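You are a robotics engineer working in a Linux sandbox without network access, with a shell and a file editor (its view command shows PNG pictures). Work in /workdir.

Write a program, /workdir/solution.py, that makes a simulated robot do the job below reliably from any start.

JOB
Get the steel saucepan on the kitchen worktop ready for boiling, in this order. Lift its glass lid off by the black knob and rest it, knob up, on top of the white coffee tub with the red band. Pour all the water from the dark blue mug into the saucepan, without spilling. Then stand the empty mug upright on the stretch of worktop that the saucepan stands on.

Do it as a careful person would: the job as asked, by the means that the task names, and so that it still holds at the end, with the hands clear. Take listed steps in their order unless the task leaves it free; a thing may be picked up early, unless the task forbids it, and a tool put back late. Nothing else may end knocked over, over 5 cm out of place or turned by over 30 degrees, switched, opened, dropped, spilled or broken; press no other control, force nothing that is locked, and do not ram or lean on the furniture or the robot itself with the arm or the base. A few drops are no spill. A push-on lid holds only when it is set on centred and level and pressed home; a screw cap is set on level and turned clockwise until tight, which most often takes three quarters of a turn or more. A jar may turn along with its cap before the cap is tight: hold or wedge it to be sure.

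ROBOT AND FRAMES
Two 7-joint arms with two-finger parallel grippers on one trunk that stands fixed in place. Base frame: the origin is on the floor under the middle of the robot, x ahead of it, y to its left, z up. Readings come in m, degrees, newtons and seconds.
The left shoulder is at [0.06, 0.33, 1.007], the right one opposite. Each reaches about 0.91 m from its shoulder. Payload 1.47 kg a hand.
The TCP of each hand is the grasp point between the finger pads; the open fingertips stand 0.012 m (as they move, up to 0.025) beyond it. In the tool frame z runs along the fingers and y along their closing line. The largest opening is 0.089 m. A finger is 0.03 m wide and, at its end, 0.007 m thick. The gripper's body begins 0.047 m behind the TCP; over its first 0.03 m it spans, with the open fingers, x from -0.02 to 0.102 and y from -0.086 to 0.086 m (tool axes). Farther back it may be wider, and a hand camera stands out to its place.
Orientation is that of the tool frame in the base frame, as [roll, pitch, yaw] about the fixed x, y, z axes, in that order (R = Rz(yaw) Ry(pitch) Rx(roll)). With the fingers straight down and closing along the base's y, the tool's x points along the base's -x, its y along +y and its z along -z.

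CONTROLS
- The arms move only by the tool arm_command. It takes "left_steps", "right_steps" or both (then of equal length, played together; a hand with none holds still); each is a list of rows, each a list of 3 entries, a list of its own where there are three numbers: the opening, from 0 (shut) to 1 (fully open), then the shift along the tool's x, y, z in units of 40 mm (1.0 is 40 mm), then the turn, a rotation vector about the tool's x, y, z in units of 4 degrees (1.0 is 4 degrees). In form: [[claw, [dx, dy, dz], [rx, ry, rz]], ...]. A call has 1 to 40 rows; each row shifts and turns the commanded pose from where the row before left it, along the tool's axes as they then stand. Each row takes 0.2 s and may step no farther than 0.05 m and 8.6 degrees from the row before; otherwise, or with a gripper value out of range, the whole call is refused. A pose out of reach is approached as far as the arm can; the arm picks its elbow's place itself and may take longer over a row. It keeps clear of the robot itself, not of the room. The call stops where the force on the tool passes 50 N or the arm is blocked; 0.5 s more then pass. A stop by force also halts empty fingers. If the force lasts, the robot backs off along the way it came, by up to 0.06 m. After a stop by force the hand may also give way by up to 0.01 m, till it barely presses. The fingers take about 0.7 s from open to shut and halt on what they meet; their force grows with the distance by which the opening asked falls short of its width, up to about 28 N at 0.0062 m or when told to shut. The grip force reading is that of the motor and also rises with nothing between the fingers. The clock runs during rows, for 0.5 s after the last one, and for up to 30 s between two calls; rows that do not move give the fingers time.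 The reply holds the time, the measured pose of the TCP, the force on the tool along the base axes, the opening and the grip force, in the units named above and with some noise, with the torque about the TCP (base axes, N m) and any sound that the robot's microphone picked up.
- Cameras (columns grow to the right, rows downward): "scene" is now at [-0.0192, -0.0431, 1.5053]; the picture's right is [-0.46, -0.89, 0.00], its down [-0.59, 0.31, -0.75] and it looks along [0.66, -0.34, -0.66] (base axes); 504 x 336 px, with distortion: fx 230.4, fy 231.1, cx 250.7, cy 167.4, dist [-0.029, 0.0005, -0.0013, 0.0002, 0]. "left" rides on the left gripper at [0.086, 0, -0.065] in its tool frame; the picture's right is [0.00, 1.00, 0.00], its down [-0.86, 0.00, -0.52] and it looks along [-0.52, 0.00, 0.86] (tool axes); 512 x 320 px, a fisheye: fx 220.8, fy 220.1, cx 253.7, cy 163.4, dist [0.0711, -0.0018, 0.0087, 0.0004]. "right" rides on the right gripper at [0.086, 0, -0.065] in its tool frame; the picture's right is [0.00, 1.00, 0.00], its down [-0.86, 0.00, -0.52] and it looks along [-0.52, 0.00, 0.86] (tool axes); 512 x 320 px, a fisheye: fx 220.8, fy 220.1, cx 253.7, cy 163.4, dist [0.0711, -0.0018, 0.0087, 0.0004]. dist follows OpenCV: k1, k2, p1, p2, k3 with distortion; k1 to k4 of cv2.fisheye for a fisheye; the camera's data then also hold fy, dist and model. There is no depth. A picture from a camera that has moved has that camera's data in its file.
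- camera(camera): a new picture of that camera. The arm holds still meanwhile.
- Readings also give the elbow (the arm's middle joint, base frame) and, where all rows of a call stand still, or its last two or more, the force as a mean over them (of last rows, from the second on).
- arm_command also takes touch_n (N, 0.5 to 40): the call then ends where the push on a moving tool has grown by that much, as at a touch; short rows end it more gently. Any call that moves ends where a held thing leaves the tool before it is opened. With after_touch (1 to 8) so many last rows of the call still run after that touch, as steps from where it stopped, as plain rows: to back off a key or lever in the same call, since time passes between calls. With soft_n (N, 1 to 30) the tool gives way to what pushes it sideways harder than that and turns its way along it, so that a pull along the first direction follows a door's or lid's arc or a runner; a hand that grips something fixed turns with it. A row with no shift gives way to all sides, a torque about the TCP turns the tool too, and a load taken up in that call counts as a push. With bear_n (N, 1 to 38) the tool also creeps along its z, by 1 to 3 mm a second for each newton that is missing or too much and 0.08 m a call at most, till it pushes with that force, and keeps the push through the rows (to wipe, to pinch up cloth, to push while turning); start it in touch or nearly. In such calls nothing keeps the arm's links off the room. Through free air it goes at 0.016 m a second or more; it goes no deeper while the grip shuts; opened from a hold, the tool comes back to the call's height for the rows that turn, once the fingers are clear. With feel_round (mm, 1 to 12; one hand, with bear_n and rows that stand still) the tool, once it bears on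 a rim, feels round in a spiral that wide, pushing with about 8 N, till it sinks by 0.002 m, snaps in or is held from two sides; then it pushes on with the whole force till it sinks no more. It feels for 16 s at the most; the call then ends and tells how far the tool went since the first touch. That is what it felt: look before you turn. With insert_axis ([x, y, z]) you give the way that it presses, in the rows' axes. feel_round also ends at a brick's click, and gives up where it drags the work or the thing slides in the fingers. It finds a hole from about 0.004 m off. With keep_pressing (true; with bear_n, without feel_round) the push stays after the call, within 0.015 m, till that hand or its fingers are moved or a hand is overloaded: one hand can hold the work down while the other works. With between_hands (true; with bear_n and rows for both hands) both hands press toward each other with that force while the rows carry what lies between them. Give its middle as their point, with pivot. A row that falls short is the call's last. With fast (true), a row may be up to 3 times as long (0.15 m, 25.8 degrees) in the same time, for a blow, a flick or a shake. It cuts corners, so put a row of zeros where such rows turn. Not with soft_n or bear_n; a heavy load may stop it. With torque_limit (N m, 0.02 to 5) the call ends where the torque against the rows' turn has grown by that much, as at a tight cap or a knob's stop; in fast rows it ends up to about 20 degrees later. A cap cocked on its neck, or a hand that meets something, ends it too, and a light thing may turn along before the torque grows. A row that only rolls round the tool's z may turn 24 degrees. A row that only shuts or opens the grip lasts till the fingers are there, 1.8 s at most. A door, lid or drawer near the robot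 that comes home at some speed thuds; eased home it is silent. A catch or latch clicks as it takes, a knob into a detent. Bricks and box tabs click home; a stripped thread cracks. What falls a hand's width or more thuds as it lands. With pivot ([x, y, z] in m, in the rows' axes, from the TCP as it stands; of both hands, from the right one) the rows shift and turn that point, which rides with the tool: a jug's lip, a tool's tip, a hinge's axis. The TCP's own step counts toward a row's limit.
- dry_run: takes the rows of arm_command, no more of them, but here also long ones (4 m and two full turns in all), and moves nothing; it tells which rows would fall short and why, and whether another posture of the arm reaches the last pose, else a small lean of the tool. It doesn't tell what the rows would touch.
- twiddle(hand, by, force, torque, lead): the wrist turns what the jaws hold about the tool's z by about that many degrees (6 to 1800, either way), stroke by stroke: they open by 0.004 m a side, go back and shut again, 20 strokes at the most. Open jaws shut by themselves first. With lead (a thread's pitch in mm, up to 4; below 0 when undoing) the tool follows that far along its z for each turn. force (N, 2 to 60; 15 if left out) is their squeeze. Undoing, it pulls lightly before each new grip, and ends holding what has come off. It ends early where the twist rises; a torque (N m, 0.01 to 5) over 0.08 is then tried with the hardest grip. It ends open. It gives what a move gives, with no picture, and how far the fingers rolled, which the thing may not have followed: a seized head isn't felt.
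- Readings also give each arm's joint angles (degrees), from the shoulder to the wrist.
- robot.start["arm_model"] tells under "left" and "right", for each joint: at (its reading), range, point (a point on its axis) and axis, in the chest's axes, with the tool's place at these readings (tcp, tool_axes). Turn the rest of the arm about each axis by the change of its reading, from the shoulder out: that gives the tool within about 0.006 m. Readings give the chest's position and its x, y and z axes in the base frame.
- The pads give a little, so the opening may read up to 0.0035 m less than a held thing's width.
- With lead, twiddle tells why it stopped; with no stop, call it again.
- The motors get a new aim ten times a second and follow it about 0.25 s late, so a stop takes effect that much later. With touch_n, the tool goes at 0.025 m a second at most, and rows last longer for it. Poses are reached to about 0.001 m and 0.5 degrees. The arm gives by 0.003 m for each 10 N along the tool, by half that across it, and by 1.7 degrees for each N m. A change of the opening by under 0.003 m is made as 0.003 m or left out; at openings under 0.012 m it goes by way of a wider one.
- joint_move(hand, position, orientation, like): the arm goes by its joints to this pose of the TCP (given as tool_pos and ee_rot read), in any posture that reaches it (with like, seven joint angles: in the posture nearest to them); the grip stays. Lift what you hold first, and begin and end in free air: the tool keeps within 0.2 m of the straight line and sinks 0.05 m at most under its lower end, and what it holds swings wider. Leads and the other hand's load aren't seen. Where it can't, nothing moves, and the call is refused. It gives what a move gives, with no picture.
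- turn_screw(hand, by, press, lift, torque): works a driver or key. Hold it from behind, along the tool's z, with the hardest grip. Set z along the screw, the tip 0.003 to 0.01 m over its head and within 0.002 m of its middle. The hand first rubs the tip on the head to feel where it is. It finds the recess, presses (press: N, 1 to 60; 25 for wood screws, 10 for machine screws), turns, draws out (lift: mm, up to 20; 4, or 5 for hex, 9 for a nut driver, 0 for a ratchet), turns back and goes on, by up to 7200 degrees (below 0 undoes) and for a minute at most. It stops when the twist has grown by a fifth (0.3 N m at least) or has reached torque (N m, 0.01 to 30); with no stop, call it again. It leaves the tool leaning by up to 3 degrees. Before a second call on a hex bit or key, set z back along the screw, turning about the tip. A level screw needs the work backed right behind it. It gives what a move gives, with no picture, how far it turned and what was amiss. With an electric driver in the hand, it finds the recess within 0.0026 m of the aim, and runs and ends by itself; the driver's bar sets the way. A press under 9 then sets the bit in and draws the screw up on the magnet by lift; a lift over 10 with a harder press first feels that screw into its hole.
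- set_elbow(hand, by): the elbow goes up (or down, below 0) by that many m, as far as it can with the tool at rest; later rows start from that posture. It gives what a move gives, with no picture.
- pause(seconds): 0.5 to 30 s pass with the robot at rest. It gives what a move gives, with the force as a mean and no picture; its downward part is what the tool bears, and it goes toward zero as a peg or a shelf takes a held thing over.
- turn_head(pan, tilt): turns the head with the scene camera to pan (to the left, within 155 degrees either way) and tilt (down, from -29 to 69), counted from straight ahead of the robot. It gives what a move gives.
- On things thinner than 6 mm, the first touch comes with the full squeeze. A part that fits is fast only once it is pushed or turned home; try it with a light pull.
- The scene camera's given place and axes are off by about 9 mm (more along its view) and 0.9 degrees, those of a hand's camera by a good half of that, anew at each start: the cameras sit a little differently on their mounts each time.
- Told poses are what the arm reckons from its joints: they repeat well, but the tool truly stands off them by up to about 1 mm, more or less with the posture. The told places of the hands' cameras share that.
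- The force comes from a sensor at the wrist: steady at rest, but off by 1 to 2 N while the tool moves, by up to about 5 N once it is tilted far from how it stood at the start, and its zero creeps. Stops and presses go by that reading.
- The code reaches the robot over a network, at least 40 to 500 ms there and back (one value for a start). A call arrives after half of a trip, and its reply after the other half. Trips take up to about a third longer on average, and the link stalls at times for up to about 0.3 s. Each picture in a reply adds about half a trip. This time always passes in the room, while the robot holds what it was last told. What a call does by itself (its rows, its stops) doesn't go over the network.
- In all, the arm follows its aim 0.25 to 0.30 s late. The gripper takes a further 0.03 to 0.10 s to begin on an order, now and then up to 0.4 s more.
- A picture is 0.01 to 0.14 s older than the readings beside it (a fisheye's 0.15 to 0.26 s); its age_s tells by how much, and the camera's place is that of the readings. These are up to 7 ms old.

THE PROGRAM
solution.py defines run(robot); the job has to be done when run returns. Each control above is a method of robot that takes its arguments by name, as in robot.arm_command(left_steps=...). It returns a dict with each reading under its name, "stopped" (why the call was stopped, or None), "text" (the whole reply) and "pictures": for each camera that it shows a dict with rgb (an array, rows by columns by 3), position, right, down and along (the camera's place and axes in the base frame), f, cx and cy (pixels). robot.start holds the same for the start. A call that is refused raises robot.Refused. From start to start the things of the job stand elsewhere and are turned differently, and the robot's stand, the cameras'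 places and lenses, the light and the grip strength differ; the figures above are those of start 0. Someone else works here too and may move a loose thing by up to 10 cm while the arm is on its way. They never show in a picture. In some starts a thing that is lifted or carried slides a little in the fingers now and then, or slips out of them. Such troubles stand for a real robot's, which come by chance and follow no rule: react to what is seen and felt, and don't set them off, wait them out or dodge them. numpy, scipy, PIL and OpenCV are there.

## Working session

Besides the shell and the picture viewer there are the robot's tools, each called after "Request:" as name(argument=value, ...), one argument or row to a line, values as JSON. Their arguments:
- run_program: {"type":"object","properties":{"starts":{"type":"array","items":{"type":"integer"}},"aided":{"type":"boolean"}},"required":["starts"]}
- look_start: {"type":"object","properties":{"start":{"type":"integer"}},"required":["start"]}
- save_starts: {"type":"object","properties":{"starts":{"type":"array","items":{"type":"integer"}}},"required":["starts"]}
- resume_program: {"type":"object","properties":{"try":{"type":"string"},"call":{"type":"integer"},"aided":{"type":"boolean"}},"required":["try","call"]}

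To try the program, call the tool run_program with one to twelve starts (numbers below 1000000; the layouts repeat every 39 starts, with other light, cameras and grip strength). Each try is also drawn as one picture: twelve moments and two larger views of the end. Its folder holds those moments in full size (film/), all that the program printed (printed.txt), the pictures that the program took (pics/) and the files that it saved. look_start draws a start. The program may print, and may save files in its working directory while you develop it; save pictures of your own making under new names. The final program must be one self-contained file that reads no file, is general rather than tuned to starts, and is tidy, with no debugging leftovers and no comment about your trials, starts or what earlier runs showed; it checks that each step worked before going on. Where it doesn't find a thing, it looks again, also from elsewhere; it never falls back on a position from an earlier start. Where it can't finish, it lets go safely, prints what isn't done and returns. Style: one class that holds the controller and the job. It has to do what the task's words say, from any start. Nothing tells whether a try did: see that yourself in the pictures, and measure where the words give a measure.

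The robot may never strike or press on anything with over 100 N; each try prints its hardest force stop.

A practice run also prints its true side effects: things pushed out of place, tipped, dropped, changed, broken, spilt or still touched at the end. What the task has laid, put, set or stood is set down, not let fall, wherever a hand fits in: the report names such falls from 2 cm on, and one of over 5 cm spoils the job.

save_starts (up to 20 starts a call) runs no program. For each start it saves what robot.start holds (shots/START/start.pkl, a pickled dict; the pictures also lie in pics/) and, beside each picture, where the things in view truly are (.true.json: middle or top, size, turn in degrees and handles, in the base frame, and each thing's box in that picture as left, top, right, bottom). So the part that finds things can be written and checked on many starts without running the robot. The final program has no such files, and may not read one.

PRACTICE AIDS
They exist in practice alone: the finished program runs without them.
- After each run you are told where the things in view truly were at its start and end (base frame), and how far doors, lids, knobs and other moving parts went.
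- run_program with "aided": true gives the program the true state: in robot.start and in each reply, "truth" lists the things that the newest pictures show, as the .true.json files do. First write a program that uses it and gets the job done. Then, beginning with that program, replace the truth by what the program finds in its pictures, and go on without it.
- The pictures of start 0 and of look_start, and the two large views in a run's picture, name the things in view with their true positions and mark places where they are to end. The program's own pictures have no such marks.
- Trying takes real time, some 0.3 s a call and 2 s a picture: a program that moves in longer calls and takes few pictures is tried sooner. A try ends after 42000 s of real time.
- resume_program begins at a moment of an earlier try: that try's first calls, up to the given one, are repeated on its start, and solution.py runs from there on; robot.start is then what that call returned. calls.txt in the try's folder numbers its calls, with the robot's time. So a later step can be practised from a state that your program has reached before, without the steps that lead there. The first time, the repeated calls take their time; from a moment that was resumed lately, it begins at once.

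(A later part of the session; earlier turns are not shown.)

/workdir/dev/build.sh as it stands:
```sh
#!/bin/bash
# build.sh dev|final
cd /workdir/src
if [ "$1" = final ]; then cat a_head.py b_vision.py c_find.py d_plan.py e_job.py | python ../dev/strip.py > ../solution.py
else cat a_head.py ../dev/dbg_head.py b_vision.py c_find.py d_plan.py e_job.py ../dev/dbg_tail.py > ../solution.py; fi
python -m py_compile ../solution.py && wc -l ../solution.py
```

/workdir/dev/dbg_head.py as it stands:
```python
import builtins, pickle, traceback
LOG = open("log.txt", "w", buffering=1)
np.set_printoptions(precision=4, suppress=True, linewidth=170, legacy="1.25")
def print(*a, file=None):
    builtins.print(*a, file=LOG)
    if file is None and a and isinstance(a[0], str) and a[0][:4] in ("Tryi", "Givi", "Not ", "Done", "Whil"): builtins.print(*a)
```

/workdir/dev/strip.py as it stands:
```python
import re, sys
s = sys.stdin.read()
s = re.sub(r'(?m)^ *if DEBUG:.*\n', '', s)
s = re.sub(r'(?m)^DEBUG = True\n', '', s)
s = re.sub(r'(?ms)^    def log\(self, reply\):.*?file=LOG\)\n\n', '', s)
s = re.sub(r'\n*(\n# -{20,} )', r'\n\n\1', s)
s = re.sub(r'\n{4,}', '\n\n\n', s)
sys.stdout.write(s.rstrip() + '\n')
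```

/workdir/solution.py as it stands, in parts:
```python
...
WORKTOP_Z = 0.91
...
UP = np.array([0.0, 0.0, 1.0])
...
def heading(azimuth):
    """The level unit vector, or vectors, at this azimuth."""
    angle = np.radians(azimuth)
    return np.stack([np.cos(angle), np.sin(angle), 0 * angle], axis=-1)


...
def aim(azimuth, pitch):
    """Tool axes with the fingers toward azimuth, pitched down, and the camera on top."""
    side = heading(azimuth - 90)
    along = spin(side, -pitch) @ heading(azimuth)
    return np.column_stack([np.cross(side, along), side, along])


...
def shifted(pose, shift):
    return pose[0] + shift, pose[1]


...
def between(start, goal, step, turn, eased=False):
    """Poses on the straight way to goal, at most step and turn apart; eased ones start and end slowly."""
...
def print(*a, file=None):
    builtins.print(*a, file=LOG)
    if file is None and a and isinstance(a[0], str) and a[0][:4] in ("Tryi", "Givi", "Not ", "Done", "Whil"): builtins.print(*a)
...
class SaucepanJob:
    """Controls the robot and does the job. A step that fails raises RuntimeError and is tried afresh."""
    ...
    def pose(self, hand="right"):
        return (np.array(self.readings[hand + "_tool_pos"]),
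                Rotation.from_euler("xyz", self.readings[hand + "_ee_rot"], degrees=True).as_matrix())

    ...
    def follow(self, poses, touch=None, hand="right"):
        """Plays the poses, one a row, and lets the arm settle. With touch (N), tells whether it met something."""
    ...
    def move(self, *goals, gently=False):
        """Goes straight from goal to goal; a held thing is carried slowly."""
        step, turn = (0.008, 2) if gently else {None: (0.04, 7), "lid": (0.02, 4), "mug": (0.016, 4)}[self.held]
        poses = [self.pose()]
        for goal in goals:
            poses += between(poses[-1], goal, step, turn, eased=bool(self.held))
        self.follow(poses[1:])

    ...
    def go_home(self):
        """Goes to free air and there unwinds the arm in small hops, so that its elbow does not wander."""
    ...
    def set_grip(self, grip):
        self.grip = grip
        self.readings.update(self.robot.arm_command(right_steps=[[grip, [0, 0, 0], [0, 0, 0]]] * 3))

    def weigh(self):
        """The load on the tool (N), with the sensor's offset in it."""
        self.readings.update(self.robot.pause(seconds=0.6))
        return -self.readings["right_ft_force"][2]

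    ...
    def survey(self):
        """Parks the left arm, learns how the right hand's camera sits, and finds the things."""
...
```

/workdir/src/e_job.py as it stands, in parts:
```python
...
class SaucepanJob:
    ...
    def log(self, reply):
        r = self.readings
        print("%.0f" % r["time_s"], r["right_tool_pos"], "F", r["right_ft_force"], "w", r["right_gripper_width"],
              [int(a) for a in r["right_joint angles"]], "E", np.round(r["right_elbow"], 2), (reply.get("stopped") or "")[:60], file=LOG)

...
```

Request:
resume_program(
  try="033_start73",
  call=49,
)

```text
start 73: the program ran to its end; ended at 159 s after 30 calls; force stops 0; side effects: none; picture: runs/034_start73/film.png
truly, at the start (base frame, m): saucepan lid middle [0.509, -0.311, 1.008], turned -135.0 degrees; coffee tub middle [0.776, -0.198, 1.004], turned -135.0 degrees; mug middle [0.652, -0.079, 0.959], turned 166.0 degrees; saucepan middle [0.459, -0.361, 0.951], turned -135.0 degrees; left kitchen worktop top [0.715, -0.371, 0.91], turned -135.0 degrees; striped dish towel middle [0.593, -0.397, 1.379], its own corners [[0.585, -0.381, 1.164], [0.586, -0.437, 1.18], [0.524, -0.379, 1.581], [0.644, -0.375, 1.492]], 14% lying open
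truly, at the end (base frame, m): saucepan lid middle [0.776, -0.203, 1.126], turned -136.0 degrees; coffee tub middle [0.776, -0.198, 1.004], turned -135.0 degrees; mug middle [0.666, -0.104, 0.959], turned -110.0 degrees; saucepan middle [0.459, -0.361, 0.951], turned -135.0 degrees; left kitchen worktop top [0.715, -0.371, 0.91], turned -135.0 degrees; plastic cup middle [0.778, -0.014, 0.965], turned -135.0 degrees; lid middle [0.776, -0.198, 1.096], turned -135.0 degrees; mug middle [0.838, 0.231, 0.968], turned 15.0 degrees; mixing bowl middle [0.916, -0.392, 0.972], turned -135.0 degrees; mixing bowl middle [0.916, -0.392, 0.968], turned -135.0 degrees; mixing bowl middle [0.916, -0.392, 0.965], turned -135.0 degrees; dish tub middle [0.916, -0.392, 0.947], turned -135.0 degrees
truly, parts that move: left kitchen cupboard door turns from 0 (shut) to 94 (open) degrees: 0 at the start, 0 to 0 on the way, 0 at the end
Trying before along -0.0409 z 0.9626 [-0.1, -0.3, -0.9] [-0.03, -0.03, -0.03]
Trying dz 0 pitch 0 touch True along -0.0045 z 0.9625 [-0.3, 0.1, -0.6] [0.0, 0.01, -0.06]
Trying before along -0.0404 z 0.9669 [0.0, -0.5, -0.8] [-0.03, -0.03, -0.01]
Trying dz 0.004 pitch 0 touch False along -0.0013 z 0.9667 [0.1, -0.2, -0.6] [0.0, 0.0, -0.05]
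Trying before along -0.0406 z 0.9628 [0.0, -0.2, -0.8] [-0.03, -0.02, -0.04]
Trying dz 0 pitch 3 touch False along -0.0023 z 0.9632 [-0.1, -0.2, -0.9] [-0.03, -0.04, -0.04]
Trying down at back 0.004 touch True along -0.0043 z 0.9640 [0.0, -0.2, -0.5] [-0.02, 0.01, -0.06]
Trying down at back 0.02 touch False along -0.0200 z 0.9379 [0.0, -0.4, -0.5] [-0.01, 0.02, -0.03]
Trying down at back 0.04 touch False along -0.0400 z 0.9372 [0.1, -0.1, -0.5] [0.0, 0.03, -0.06]
```

```bash
cd /workdir && cat > dev/exp_probe.py <<'E'

def run(robot):
    j = SaucepanJob(robot)
    j.survey(); j.go_home(); j.set_grip(0.3)
    edge = np.array([0.509, -0.311, 0]) - 0.121 * heading(-45) + 0.155 * heading(45)
    first = True
    for d in (0.06, 0.075, 0.085, 0.095, 0.11, 0.13, 0.16, 0.20, 0.25):
        g = edge + d * heading(-45) + 0.985 * UP, aim(-45, 0)
        if first: j.move(shifted(g, 0.15 * UP)); first = False
        j.move(g)
        t = j.follow(between(j.pose(), shifted(g, -0.05 * UP), 0.003, 2), touch=4); j.weigh()
        print("Trying depth", d, "touch", t, "under axis %.4f" % (j.pose()[0][2] - WORKTOP_Z), j.readings["right_ft_force"], j.readings["right_wrist_torque"])
        j.move(g)
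E
dev/build.sh dev; cat dev/exp_probe.py >> solution.py
```

```text
1230 ../solution.py
```

Request:
run_program(
  starts=[73],
)

```text
start 73: the program ran to its end; ended at 96 s after 50 calls; force stops 0; side effects: none; picture: runs/035_start73/film.png
truly, at the start (base frame, m): saucepan lid middle [0.509, -0.311, 1.008], turned -135.0 degrees; coffee tub middle [0.776, -0.198, 1.004], turned -135.0 degrees; mug middle [0.652, -0.079, 0.959], turned 166.0 degrees; saucepan middle [0.459, -0.361, 0.951], turned -135.0 degrees; left kitchen worktop top [0.715, -0.371, 0.91], turned -135.0 degrees; striped dish towel middle [0.593, -0.397, 1.379], its own corners [[0.585, -0.381, 1.164], [0.586, -0.437, 1.18], [0.524, -0.379, 1.581], [0.644, -0.375, 1.492]], 14% lying open
truly, at the end (base frame, m): saucepan lid middle [0.509, -0.311, 1.008], turned -135.0 degrees; coffee tub middle [0.793, -0.201, 1.004], turned -130.0 degrees; mug middle [0.652, -0.079, 0.959], turned 166.0 degrees; saucepan middle [0.459, -0.361, 0.951], turned -135.0 degrees; left kitchen worktop top [0.715, -0.371, 0.91], turned -135.0 degrees; lid middle [0.793, -0.201, 1.096], turned -130.0 degrees; mixing bowl middle [0.916, -0.392, 0.972], turned -135.0 degrees; mixing bowl middle [0.916, -0.392, 0.968], turned -135.0 degrees; mixing bowl middle [0.916, -0.392, 0.965], turned -135.0 degrees; wooden spatula middle [0.802, -0.489, 1.068], turned 90.0 degrees; dish tub middle [0.916, -0.392, 0.947], turned -135.0 degrees; slotted spoon middle [0.752, -0.509, 1.081], turned 150.0 degrees; whisk middle [0.824, -0.514, 1.064], turned 71.0 degrees; utensil crock middle [0.797, -0.536, 0.99], turned -135.0 degrees; plastic cup middle [0.778, -0.014, 0.965], turned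 -135.0 degrees; wooden spoon middle [0.763, -0.57, 1.068], turned -136.0 degrees
truly, parts that move: left kitchen cupboard door turns from 0 (shut) to 94 (open) degrees: 0 at the start, 0 to 0 on the way, 0 at the end
Trying depth 0.06 touch False under axis 0.0259 [0.0, -0.2, -0.6] [-0.03, 0.0, -0.06]
Trying depth 0.075 touch False under axis 0.0243 [0.2, -0.1, -0.6] [-0.03, 0.0, -0.08]
Trying depth 0.085 touch True under axis 0.0540 [0.1, -0.2, -0.6] [-0.03, 0.0, -0.07]
Trying depth 0.095 touch True under axis 0.0539 [0.1, -0.3, -0.8] [-0.05, -0.02, -0.05]
Trying depth 0.11 touch True under axis 0.0541 [0.0, -0.3, -0.7] [-0.04, -0.02, -0.05]
Trying depth 0.13 touch True under axis 0.0536 [-0.1, -0.6, 0.1] [0.0, 0.04, -0.02]
Trying depth 0.16 touch True under axis 0.0537 [0.0, -0.3, -0.4] [-0.02, 0.01, -0.04]
Trying depth 0.2 touch True under axis 0.0538 [-0.2, -0.6, 0.4] [0.04, 0.12, -0.01]
Trying depth 0.25 touch True under axis 0.0541 [-0.2, -0.6, 0.0] [0.02, 0.06, -0.02]
```

```bash
cd /workdir && python - <<'E'
import re,glob
for d in sorted(glob.glob('/workdir/runs/03[23]_*')):
    rows=[l for l in open(d+'/log.txt') if re.match(r'\d+ \[',l)]
    Q=[(eval(re.search(r'w \S+ (\[.*?\])',l).group(1)),l.split(']')[0]) for l in rows]
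    print(d[-12:],'j7max',max(Q,key=lambda q:q[0][6]),'j5min',min(q[0][4] for q in Q),'j4max',max(q[0][3] for q in Q))
E
grep -v "^  " runs/033_start10/log.txt | sed -n '/^turn/,$p' | cut -c1-150
```

```text
032_start203 j7max ([26, 30, 30, 112, -100, 99, 140], '203 [0.5712, -0.0617, 0.9727') j5min -108 j4max 154
/032_start51 j7max ([-21, 4, 55, 148, -142, 68, 160], '57 [0.5523, -0.1366, 0.9626') j5min -152 j4max 154
/032_start73 j7max ([30, 36, 24, 103, -103, 97, 136], '104 [0.61, -0.0473, 0.962') j5min -108 j4max 154
/032_start98 j7max ([21, 26, 31, 121, -114, 88, 142], '66 [0.5871, -0.0468, 0.9633') j5min -121 j4max 154
/033_start10 j7max ([-14, 2, 57, 150, -134, 71, 158], '94 [0.5192, -0.1071, 0.9632') j5min -169 j4max 168
033_start203 j7max ([33, 16, 18, 131, -99, 89, 147], '162 [0.5334, -0.1191, 0.964') j5min -166 j4max 167
/033_start29 j7max ([13, -30, -20, 156, -163, 39, 152], '100 [0.5261, -0.4023, 1.0641') j5min -173 j4max 164
/033_start35 j7max ([-42, -9, 78, 153, -128, 64, 165], '115 [0.5247, -0.1892, 0.9637') j5min -144 j4max 169
/033_start36 j7max ([18, -40, -23, 163, -163, 38, 147], '156 [0.4946, -0.3698, 1.0633') j5min -173 j4max 168
/033_start73 j7max ([40, 26, 9, 115, -105, 83, 142], '142 [0.5968, -0.0524, 0.9612') j5min -116 j4max 168
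turn (array([ 0.5998, -0.1103,  1.0083]), (60.0, -80.0))
57 [0.5978, -0.1689, 1.0434] F [-0.5, -0.1, 0.3] w 0.0884 [-11, 0, 18, 116, 45, 47, -79] E [ 0.11 -0.32  1.3 ] 
LOOK 7 take t=57
see mug [ 0.6166 -0.1307  1.0088]
58 [0.5988, -0.161, 1.0326] F [-0.6, -0.3, 0.4] w 0.0884 [-10, 0, 19, 116, 44, 45, -78] E [ 0.11 -0.32  1.3 ] 
61 [0.6163, -0.1306, 0.9912] F [-0.8, -0.3, 0.6] w 0.0884 [-7, 7, 21, 116, 46, 36, -79] E [ 0.15 -0.32  1.29] 
LOOK 8 check_between_fingers t=61
66 [0.5968, -0.1107, 0.9989] F [-0.5, -0.3, -4.0] w 0.0804 [-6, 3, 22, 118, 46, 35, -77] E [ 0.13 -0.32  1.3 ] 
75 [0.5965, -0.1113, 0.9984] F [-0.5, 0.2, -4.4] w 0.0804 [13, 24, 29, 89, -51, 83, 114] E [ 0.21 -0.27  1.26] 
78 [0.5961, -0.1106, 0.9993] F [-0.3, 0.1, -4.5] w 0.0796 [21, 36, 25, 68, -47, 101, 125] E [ 0.25 -0.23  1.21] 
80 [0.597, -0.1099, 0.9926] F [-0.1, 0.4, -3.4] w 0.0796 [21, 37, 24, 68, -47, 101, 125] E [ 0.25 -0.23  1.21] stopped in row 4 (right hand): the forc
84 [0.5879, -0.0659, 1.0451] F [-0.1, 0.2, 0.0] w 0.0888 [31, 44, 22, 47, -49, 113, 120] E [ 0.26 -0.19  1.18] 
88 [0.5104, -0.0598, 1.24] F [-0.6, 0.1, -0.1] w 0.0888 [9, -2, 29, 83, -21, 79, 50] E [ 0.09 -0.3   1.3 ] 
90 [0.5633, -0.1014, 1.1799] F [-0.5, 0.1, -0.1] w 0.0888 [6, -3, 26, 97, -26, 63, 54] E [ 0.08 -0.3   1.3 ] 
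LOOK 9 look_down_on_mug t=90
see mug [ 0.5994 -0.1078  1.0085]
see pan [ 0.5144 -0.303   0.993 ]
side 0.0 -80.0
94 [0.5192, -0.1071, 0.9632] F [-0.4, 0.4, 0.1] w 0.0888 [-14, 2, 57, 150, -134, 71, 158] E [ 0.11 -0.3   1.3 ] 
LOOK 10 take t=94
see mug [ 0.5961 -0.1086  1.0093]
95 [0.5302, -0.1088, 0.9643] F [-0.4, 0.2, 0.1] w 0.0888 [-15, 3, 56, 149, -135, 70, 158] E [ 0.12 -0.3   1.3 ] 
99 [0.5954, -0.1082, 0.9646] F [-0.5, 0.3, 0.3] w 0.0888 [-17, 16, 52, 139, -145, 71, 152] E [ 0.18 -0.32  1.28] 
LOOK 11 check_between_fingers t=99
103 [0.5953, -0.1081, 0.9944] F [-0.4, 0.3, -4.2] w 0.0792 [-19, 9, 54, 138, -142, 64, 152] E [ 0.15 -0.32  1.29] 
LOOK 12 measure_hold t=103
hold [43.4676 -0.5548 -1.149 ] 3.1708577291091187
107 [0.6052, -0.1486, 0.9944] F [-0.2, 0.6, -4.2] w 0.0788 [-8, 22, 53, 126, -113, 89, 138] E [ 0.2  -0.31  1.27] 
LOOK 13 measure_hold t=107
hold [40.5382  0.7516 -0.5723] 2.145291150436905
118 [0.4497, -0.3998, 1.0956] F [-0.4, 0.5, -4.2] w 0.0788 [0, -51, -13, 161, -169, 17, 137] E [-0.14 -0.34  1.23] 
LOOK 14 measure_hold t=118
hold [40.8093  0.929  -0.1835] 21.053370806366136
see pan [ 0.5084 -0.311   0.993 ]
121 [0.4952, -0.3768, 1.0697] F [-0.5, 0.4, -4.1] w 0.0788 [8, -38, -13, 160, -162, 31, 134] E [-0.08 -0.36  1.27] 
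128 [0.4999, -0.3464, 1.0891] F [-0.2, 0.4, -2.8] w 0.0784 [-21, -40, 24, 158, -157, 30, 61] E [-0.08 -0.25  1.26] 
LOOK 15 measure_hold t=128
hold [42.6274  1.0244 -2.2362] 113.18054550432672
137 [0.4966, -0.3666, 1.0679] F [-0.4, 0.6, -2.7] w 0.0784 [15, -39, -20, 160, -159, 31, 146] E [-0.08 -0.39  1.26] 
145 [0.5954, -0.1581, 0.9961] F [-0.2, 0.7, -2.6] w 0.0784 [25, 11, 14, 128, -104, 75, 138] E [ 0.15 -0.27  1.28] 
LOOK 16 measure_hold t=145
hold [43.1748  0.6827 -2.1641] 0.33842620041362825
lighter 1.6 4.2
148 [0.5945, -0.1582, 0.9762] F [-0.2, 0.5, -2.7] w 0.0784 [26, 14, 14, 127, -104, 77, 141] E [ 0.16 -0.26  1.28] 
150 [0.5948, -0.1586, 0.9658] F [0.2, 0.4, -0.9] w 0.0784 [26, 16, 14, 127, -105, 77, 142] E [ 0.17 -0.26  1.27] stopped in row 4 (right hand): the fo
155 [0.526, -0.1179, 0.963] F [-0.3, 0.7, 0.0] w 0.0888 [34, 16, 19, 132, -99, 90, 147] E [ 0.16 -0.24  1.27] 
158 [0.5625, -0.1506, 1.1798] F [-0.6, 0.4, 0.2] w 0.0888 [27, -8, 1, 103, -26, 60, 51] E [ 0.07 -0.33  1.3 ] 
LOOK 17 look_down_on_mug t=158
see mug [ 0.598  -0.1572  1.0084]
161 [0.5806, -0.1893, 1.1918] F [-0.6, 0.7, -0.1] w 0.0888 [17, -18, 5, 123, -66, 36, 81] E [ 0.02 -0.34  1.3 ] 
LOOK 18 look_at_tub t=161
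see tub [ 0.7554 -0.2354  1.101 ]
see lid [ 0.7596 -0.2349  1.1457]
lid off [0.0043 0.0005 0.0002] [0. 0. 1.]
164 [0.5107, -0.0597, 1.2392] F [-0.6, 0.4, 0.0] w 0.0888 [30, -2, 10, 83, -22, 79, 51] E [ 0.09 -0.3   1.3 ] 
Done.
```

```bash
cd /workdir && ls && ls dev src && wc -l src/*.py && cat src/a_head.py src/d_plan.py
```

```text
__pycache__
dev
pics
runs
shots
solution.py
src
start0
dev:
build.sh
dbg_head.py
dbg_tail.py
e1.py
e2.py
e3.py
e4.py
ed.py
exp_handle.py
exp_hook.py
exp_probe.py
f1.py
f2.py
f3.py
fault_tail.py
final_v1.py
g1.py
g2.py
g3.py
h1.py
h2.py
h3.py
h4.py
k.py
k1.py
k2.py
lg.sh
lib.py
log.py
m0.png
m1.png
m1.py
m2.png
m2.py
m3.png
mont.py
ov.py
p1.py
p2.py
p3.py
pk.py
pk2.py
pk3.py
pk4.py
pk5.py
refcal.pkl
s.py
sheet.py
show.py
src_v1
strip.py
sum.py
t.py
tab.py
v.png
v2.png
vis.py
x.py

src:
a_head.py
b_vision.py
c_find.py
d_plan.py
e_job.py
  147 src/a_head.py
  184 src/b_vision.py
  167 src/c_find.py
  191 src/d_plan.py
  525 src/e_job.py
 1214 total
"""Gets the saucepan ready for boiling: lid onto the tub, water into the pan, mug back down.

The right arm does the work and looks through its own camera. All things are round, so each is
found by matching circles of its size to the pictures, and is looked at again before it is touched.
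Lengths are in m and angles in degrees. A pose is a pair of a position and a rotation matrix.
"""
import contextlib
import itertools

import cv2
import numpy as np
from scipy.ndimage import map_coordinates, maximum_filter, minimum_filter, uniform_filter1d
from scipy.optimize import least_squares
from scipy.spatial import KDTree
from scipy.spatial.transform import Rotation

# Sizes of the things.
WORKTOP_Z = 0.91
PAN_RIM_Z, PAN_R, PAN_INNER_R = WORKTOP_Z + 0.083, 0.0755, 0.068
TUB_TOP_Z, TUB_R, TUB_FOOT_R = WORKTOP_Z + 0.191, 0.078, 0.066
BAND_LOW_Z, BAND_HIGH_Z, BAND_R = WORKTOP_Z + 0.133, WORKTOP_Z + 0.178, 0.073
KNOB_R, LID_R, LID_GLASS_R = 0.0175, 0.0765, 0.0673
KNOB_OVER_RING, KNOB_OVER_FOOT = 0.0335, 0.0445
MUG_HEIGHT, MUG_R, MUG_INNER_R, MUG_FOOT_R, MUG_HANDLE_REACH = 0.098, 0.040, 0.0371, 0.035, 0.077
MUG_RIM_Z = WORKTOP_Z + MUG_HEIGHT
MUG_SLIDE = 0.066  # as far as the mug can slide down through the fingers and still be held

# Each thing as upright cones round its point (the middle of its top or knob): z from, z to, radius from, radius to.
SHAPES = {"pan": [(WORKTOP_Z - PAN_RIM_Z, 0, PAN_R - 0.004, PAN_R)],
          "tub": [(WORKTOP_Z - TUB_TOP_Z, 0, TUB_FOOT_R, TUB_R - 0.002), (-0.01, 0, TUB_R, TUB_R)],
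          "lid": [(-KNOB_OVER_FOOT, -0.02, LID_R, LID_R), (-0.02, 0.006, KNOB_R, KNOB_R)],
          "mug": [(-MUG_HEIGHT, 0, MUG_FOOT_R, MUG_R)]}

# The right arm: its shoulder, the way from the TCP back and aside to the wrist, and the arm's stretched length.
SHOULDER = np.array([0.06, -0.33, 1.007])
WRIST_BACK, WRIST_ASIDE, ARM_LENGTH = 0.247, 0.076, 0.649
FULL_OPENING = 0.0888
UP = np.array([0.0, 0.0, 1.0])
AZIMUTHS = np.arange(-180, 180, 2.0)


# ---------------------------------------------------------------- geometry

def unit(vectors):
    return vectors / (np.linalg.norm(vectors, axis=-1, keepdims=True) + 1e-12)


def heading(azimuth):
    """The level unit vector, or vectors, at this azimuth."""
    angle = np.radians(azimuth)
    return np.stack([np.cos(angle), np.sin(angle), 0 * angle], axis=-1)


def azimuth_of(vector):
    return np.degrees(np.arctan2(vector[1], vector[0]))


def wrap(angle):
    return (angle + 180) % 360 - 180


def spin(axis, angle):
    return Rotation.from_rotvec(unit(axis) * np.radians(angle)).as_matrix()


def tipping(old, new):
    """The shortest rotation that takes one direction to another."""
    return spin(np.cross(old, new), angle_between(old, new))


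def angle_between(a, b):
    return np.degrees(np.arccos(np.clip(unit(a) @ unit(b), -1, 1)))


def aim(azimuth, pitch):
    """Tool axes with the fingers toward azimuth, pitched down, and the camera on top."""
    side = heading(azimuth - 90)
    along = spin(side, -pitch) @ heading(azimuth)
    return np.column_stack([np.cross(side, along), side, along])


def at_height(point, z):
    return np.array([point[0], point[1], z])


def level_distance(a, b):
    return np.hypot(a[..., 0] - b[..., 0], a[..., 1] - b[..., 1])


def spokes(count):
    return heading(np.arange(count) * 360 / count)


def grid(middle, reach, step, heights):
    """Points within reach of middle along x and y, as an array of x by y by height by 3."""
    offsets = np.arange(-reach, reach + step / 2, step)
    return np.stack(np.meshgrid(middle[0] + offsets, middle[1] + offsets, heights, indexing="ij"), axis=-1)


def shifted(pose, shift):
    return pose[0] + shift, pose[1]


def placed(points, pose):
    """Points given in the axes of pose, in the base frame."""
    return pose[0] + points @ pose[1].T


def between(start, goal, step, turn, eased=False):
    """Poses on the straight way to goal, at most step and turn apart; eased ones start and end slowly."""
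    swing = Rotation.from_matrix(start[1].T @ goal[1]).as_rotvec()
    length = max(np.linalg.norm(goal[0] - start[0]) / step, np.degrees(np.linalg.norm(swing)) / turn)
    parts = np.linspace(0, 1, int(length * (1.5 if eased else 1)) + 2)[1:]
    if eased:
        parts = parts ** 2 * (3 - 2 * parts)
    return [(start[0] + part * (goal[0] - start[0]), start[1] @ Rotation.from_rotvec(part * swing).as_matrix())
            for part in parts]


def box_skin(x, y, z, step):
    """Points on the faces of a box, given its span along each axis."""
    lines = [np.linspace(a, b, int(abs(b - a) / step) + 2) for a, b in (x, y, z)]
    points = np.stack(np.meshgrid(*lines, indexing="ij"), axis=-1)
    on_skin = np.ones(points.shape[:3], bool)
    on_skin[1:-1, 1:-1, 1:-1] = False
    return points[on_skin]


def finger_boxes(opening):
    """Pads, finger roots and knuckles as boxes in tool axes. The tips advance as the hand shuts."""
    half = opening / 2
    lead = np.interp(opening, [0, 0.035, 0.08, FULL_OPENING], [0.013, 0.0115, 0.004, 0])
    return [box for s in (-1, 1) for box in (
        ((-0.015, 0.015), (s * half, s * (half + 0.0095)), (-0.026 + lead, 0.012 + lead)),
        ((-0.016, 0.016), (s * half, s * (half + 0.020)), (-0.040, -0.020 + lead)),
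        ((-0.018, 0.018), (s * half, s * (half + 0.042)), (-0.080, -0.036 + lead)))]


def hand_points(opening, step=0.012):
    """The skin of the gripper, its camera and the wrist, in tool axes."""
    boxes = finger_boxes(opening) + [((-0.022, 0.022), (-0.05, 0.05), (-0.070, -0.047)),
                                     ((-0.038, 0.038), (-0.05, 0.05), (-0.150, -0.070)),
                                     ((-0.042, 0.042), (-0.042, 0.042), (-0.290, -0.150)),
                                     ((0.068, 0.104), (-0.02, 0.02), (-0.090, -0.052))]
    return np.vstack([box_skin(*box, step) for box in boxes])


# ---------------------------------------------------------------- planning

OPEN_HAND = hand_points(FULL_OPENING)
SIDE_AZIMUTHS = np.arange(-50, 1, 5.0)
TOP_AZIMUTHS = np.arange(-80, 61, 5.0)
HOOK_AZIMUTH = -87  # of the handle, counted from the hand's, when the right finger passes through it
SIDE_STANDOFF, TOP_STANDOFF, KNOB_STANDOFF = 0.08, 0.07, 0.06
HOVER, MUG_LIFT = 0.03, 0.125
PEEK_TILT, POUR_TILT = 21, 114


def handle_points(mug, handle):
    points = box_skin((MUG_R, MUG_HANDLE_REACH), (-0.006, 0.006), (-0.083, -0.013), 0.012)
    return placed(points, (mug, spin(UP, handle)))


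def thing_points(name, point):
    return np.vstack([point + np.interp(z, cone[:2], cone[2:]) * spokes(32) + z * UP
                      for cone in SHAPES[name] for z in np.linspace(*cone[:2], int((cone[1] - cone[0]) / 0.012) + 2)])


def clearance(scene, points, but=()):
    """How near the points come to the things and the clutter of the scene, leaving out those named in but."""
    least = 0.05
    for name in set(SHAPES) & set(scene) - set(but):
        out, z = level_distance(points, scene[name]), points[:, 2] - scene[name][2]
        for low, high, low_radius, high_radius in SHAPES[name]:
            gaps = np.maximum(out - np.interp(z, (low, high), (low_radius, high_radius)), np.maximum(z - high, low - z))
            least = min(least, gaps.min())
    if "clutter" in scene:
        least = min(least, scene["clutter"].query(points, distance_upper_bound=0.06)[0].min() - 0.008)
    return least


def in_reach(pose):
    wrist = pose[0] - WRIST_BACK * pose[1][:, 2] - SHOULDER
    along = wrist @ pose[1][:, 2]
    return np.hypot(along, np.sqrt(wrist @ wrist - along ** 2) - WRIST_ASIDE) < ARM_LENGTH - 0.012


def backed_off(pose, distance):
    """The pose drawn back along the fingers; a nearly level hand keeps its height."""
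    along = pose[1][:, 2]
    return shifted(pose, -distance * (along if along[2] < -0.25 else unit(along * [1, 1, 0])))


def knob_grasp(knob, axis, azimuth, pitch):
    axes = tipping(UP, axis) @ aim(azimuth, pitch)
    return knob + axes @ (0.003, 0, -0.014), axes


def side_grasp(mug, azimuth):
    """A level grasp round the mug, at the height of its handle, so that a sliding mug hangs on a finger."""
    return mug - 0.045 * UP - 0.001 * heading(azimuth), aim(azimuth, 0)


def top_grasp(mug, azimuth):
    return mug - 0.018 * UP, aim(azimuth, 50)


def hand_room(scene, grasp, standoff, lift, but):
    """The open hand's clearance as it comes to a grasp and rises from it; below zero if that is out of reach."""
    poses = [backed_off(grasp, standoff), backed_off(grasp, standoff / 2), grasp, shifted(grasp, lift * UP)]
    if not all(in_reach(pose) for pose in poses):
        return -1.0
    return clearance(scene, np.vstack([placed(OPEN_HAND, pose) for pose in poses]), but)


def side_rooms(scene, mug):
    return np.array([hand_room(scene, side_grasp(mug, azimuth), SIDE_STANDOFF, MUG_LIFT, ["mug"])
                     for azimuth in SIDE_AZIMUTHS])


def side_merits(scene, mug, handle, rooms, leeway):
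    """How well the mug can be taken for pouring from each side azimuth, with a finger through its handle."""
    off = wrap(handle - SIDE_AZIMUTHS - HOOK_AZIMUTH)
    lifted = clearance(scene, np.vstack([handle_points(mug + z * UP, handle) for z in (0.05, MUG_LIFT)]), ["mug"])
    merits = (50 * np.minimum(rooms, 0.02) + 25 * min(lifted, 0.015)
              - 0.3 * (off / 9) ** 2 - abs(SIDE_AZIMUTHS + 25) / 120)
    return np.where((rooms > 0.005) & (lifted > 0.002) & (abs(off) <= leeway), merits, -np.inf)


def top_holds(handle, leeway):
    """From which top azimuths the handle points within leeway of ahead or back, clear of the fingers."""
    return abs(wrap(2 * (handle - TOP_AZIMUTHS))) <= 2 * leeway


def depth_inside(scene, points):
    """How far points are behind the worktop's front edge."""
    return (points - scene["edge"][0]) @ scene["edge"][1]


def turning_strokes(scene, mug, handle, spot, leeway):
    """The first of the fewest turning strokes at spot after which the mug can be taken from the side.

    Returns the merit of that plan, and the hand's azimuths at the stroke's start and end.
    """
    def hand_free(place):
        return np.array([hand_room(scene, top_grasp(place, azimuth), TOP_STANDOFF, 0.01, ["mug"]) > 0.006
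                         for azimuth in TOP_AZIMUTHS])

    handles = handle + 5 * np.arange(72)
    way = np.linspace(mug, spot, 4)
    tight = min(0.005, clearance(scene, handle_points(mug, handle), ["mug"]) - 0.001)
    if clearance(scene, np.vstack([handle_points(place, handle) for place in way]), ["mug"]) < tight:
        return -np.inf, None
    handle_free = [clearance(scene, handle_points(spot, h), ["mug"]) > tight for h in handles]
    free = hand_free(spot)
    starts = np.all([hand_free(place) for place in way], axis=0) & top_holds(handle, leeway)
    reached = {0: (0.0, None)}
    for _ in range(3):
        for state, (cost, first) in list(reached.items()):
            begins = np.flatnonzero(free & top_holds(handles[state], leeway) if first else starts)
            for begin, sense in itertools.product(begins, (-1, 1)):
                end = begin
                while 0 <= end < len(free) and free[end] and handle_free[(state + end - begin) % 72]:
                    stroke, after = (TOP_AZIMUTHS[begin], TOP_AZIMUTHS[end]), (state + end - begin) % 72
                    effort = cost + 0.5 + abs(stroke[1] - stroke[0]) / 1000 + max(abs(a + 10) for a in stroke) / 200
                    if after not in reached or not reached[after][1] or effort < reached[after][0]:
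                        reached[after] = effort, first or stroke
                    end += sense
    rooms = side_rooms(scene, spot)
    return max(((side_merits(scene, spot, handles[state], rooms, 3).max() - cost, first)
                for state, (cost, first) in reached.items() if first), default=(-np.inf, None))


def plan_turn(scene, mug, handle, leeway):
    """Where to turn the mug, at its place or a roomier one close by, and the stroke; None if there is no way."""
    spots = grid(mug, 0.09, 0.01, [mug[2]]).reshape(-1, 3)
    gaps = [level_distance(spots, scene["pan"]) - PAN_R, level_distance(spots, scene["tub"]) - TUB_R,
            scene["clutter"].query(spots - 0.02 * UP)[0]]
    room = np.where(depth_inside(scene, spots) > 0.04, np.min(gaps, axis=0), 0)
    choices = [mug] + [spots[np.argmax(room - price * level_distance(spots, mug))] for price in (0.6, 0.3, 0)]
    best = -np.inf, None
    for spot in np.unique(np.round(choices, 5), axis=0):
        merit, stroke = turning_strokes(scene, mug, handle, spot, leeway)
        merit -= 4 * level_distance(spot, mug)
        if merit > best[0]:
            best = merit, (spot, stroke)
    return best[1]


def plan_stand(scene, near):
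    """A free place by the pan to stand the mug, well behind the edge, and the side azimuth to do it from."""
    spots = grid(near, 0.16, 0.01, [MUG_RIM_Z]).reshape(-1, 3)
    to_pan, to_tub = level_distance(spots, scene["pan"]), level_distance(spots, scene["tub"])
    merits = 12 * np.minimum(depth_inside(scene, spots), 0.075) - 4 * to_pan - level_distance(spots, near)
    fit = (depth_inside(scene, spots) > 0.045) & (to_pan > 0.16) & (to_tub > 0.135)
    best = -np.inf, None
    for i in [i for i in np.argsort(-merits) if fit[i]][:150]:
        if merits[i] + 1 < best[0]:
            break
        for azimuth in SIDE_AZIMUTHS[::2]:
            mug = np.vstack([thing_points("mug", spots[i]), handle_points(spots[i], azimuth + HOOK_AZIMUTH)])
            room = clearance(scene, np.vstack([mug, mug + MUG_LIFT * UP]), ["mug"])
            if merits[i] + 50 * room > best[0]:
                grasp = side_grasp(spots[i], azimuth)
                room = min(room, 0.02, hand_room(scene, grasp, SIDE_STANDOFF, MUG_LIFT, ["mug"]))
                merit = merits[i] + 50 * room - abs(azimuth + 20) / 400
                if room > 0.006 and merit > best[0]:
                    best = merit, (spots[i], azimuth)
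    return best[1]


def pouring_poses(pan, azimuth, hold, load):
    """Tool poses for each whole degree of tilt, with the lip near the pan's middle and as low as is safe.

    hold is the mug's rim and axis in tool axes, load the points of the hand and the mug in tool axes.
    The mug tips to the left about the hand's azimuth, the way in which the wrist has room to roll.
    """
    axes = aim(azimuth, 0)
    axes = tipping(axes @ hold[1], UP) @ axes
    left = heading(azimuth + 90)
    lip = hold[0] + MUG_R * axes.T @ left
    poses = []
    for tilt in range(POUR_TILT + 1):
        tipped = spin(heading(azimuth), -tilt) @ axes
        pose = pan - 0.015 * left - tipped @ lip, tipped
        points = placed(load, pose)
        over_opening = np.clip(PAN_INNER_R - 0.01 - level_distance(points, pan), 0, 0.02)
        poses.append(shifted(pose, np.max(PAN_RIM_Z + 0.012 - over_opening - points[:, 2]) * UP))
    return poses


def peeking_pose(pan, poses):
    """A pose near the start of the pour, back and aside, from which the pan shows past the mug."""
    pose = poses[PEEK_TILT]
    aside, ahead = unit(np.array([pose[0] - pan, pose[1][:, 2]]) * [1, 1, 0])
    return shifted(pose, 0.025 * UP + 0.04 * aside - 0.045 * ahead)
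```

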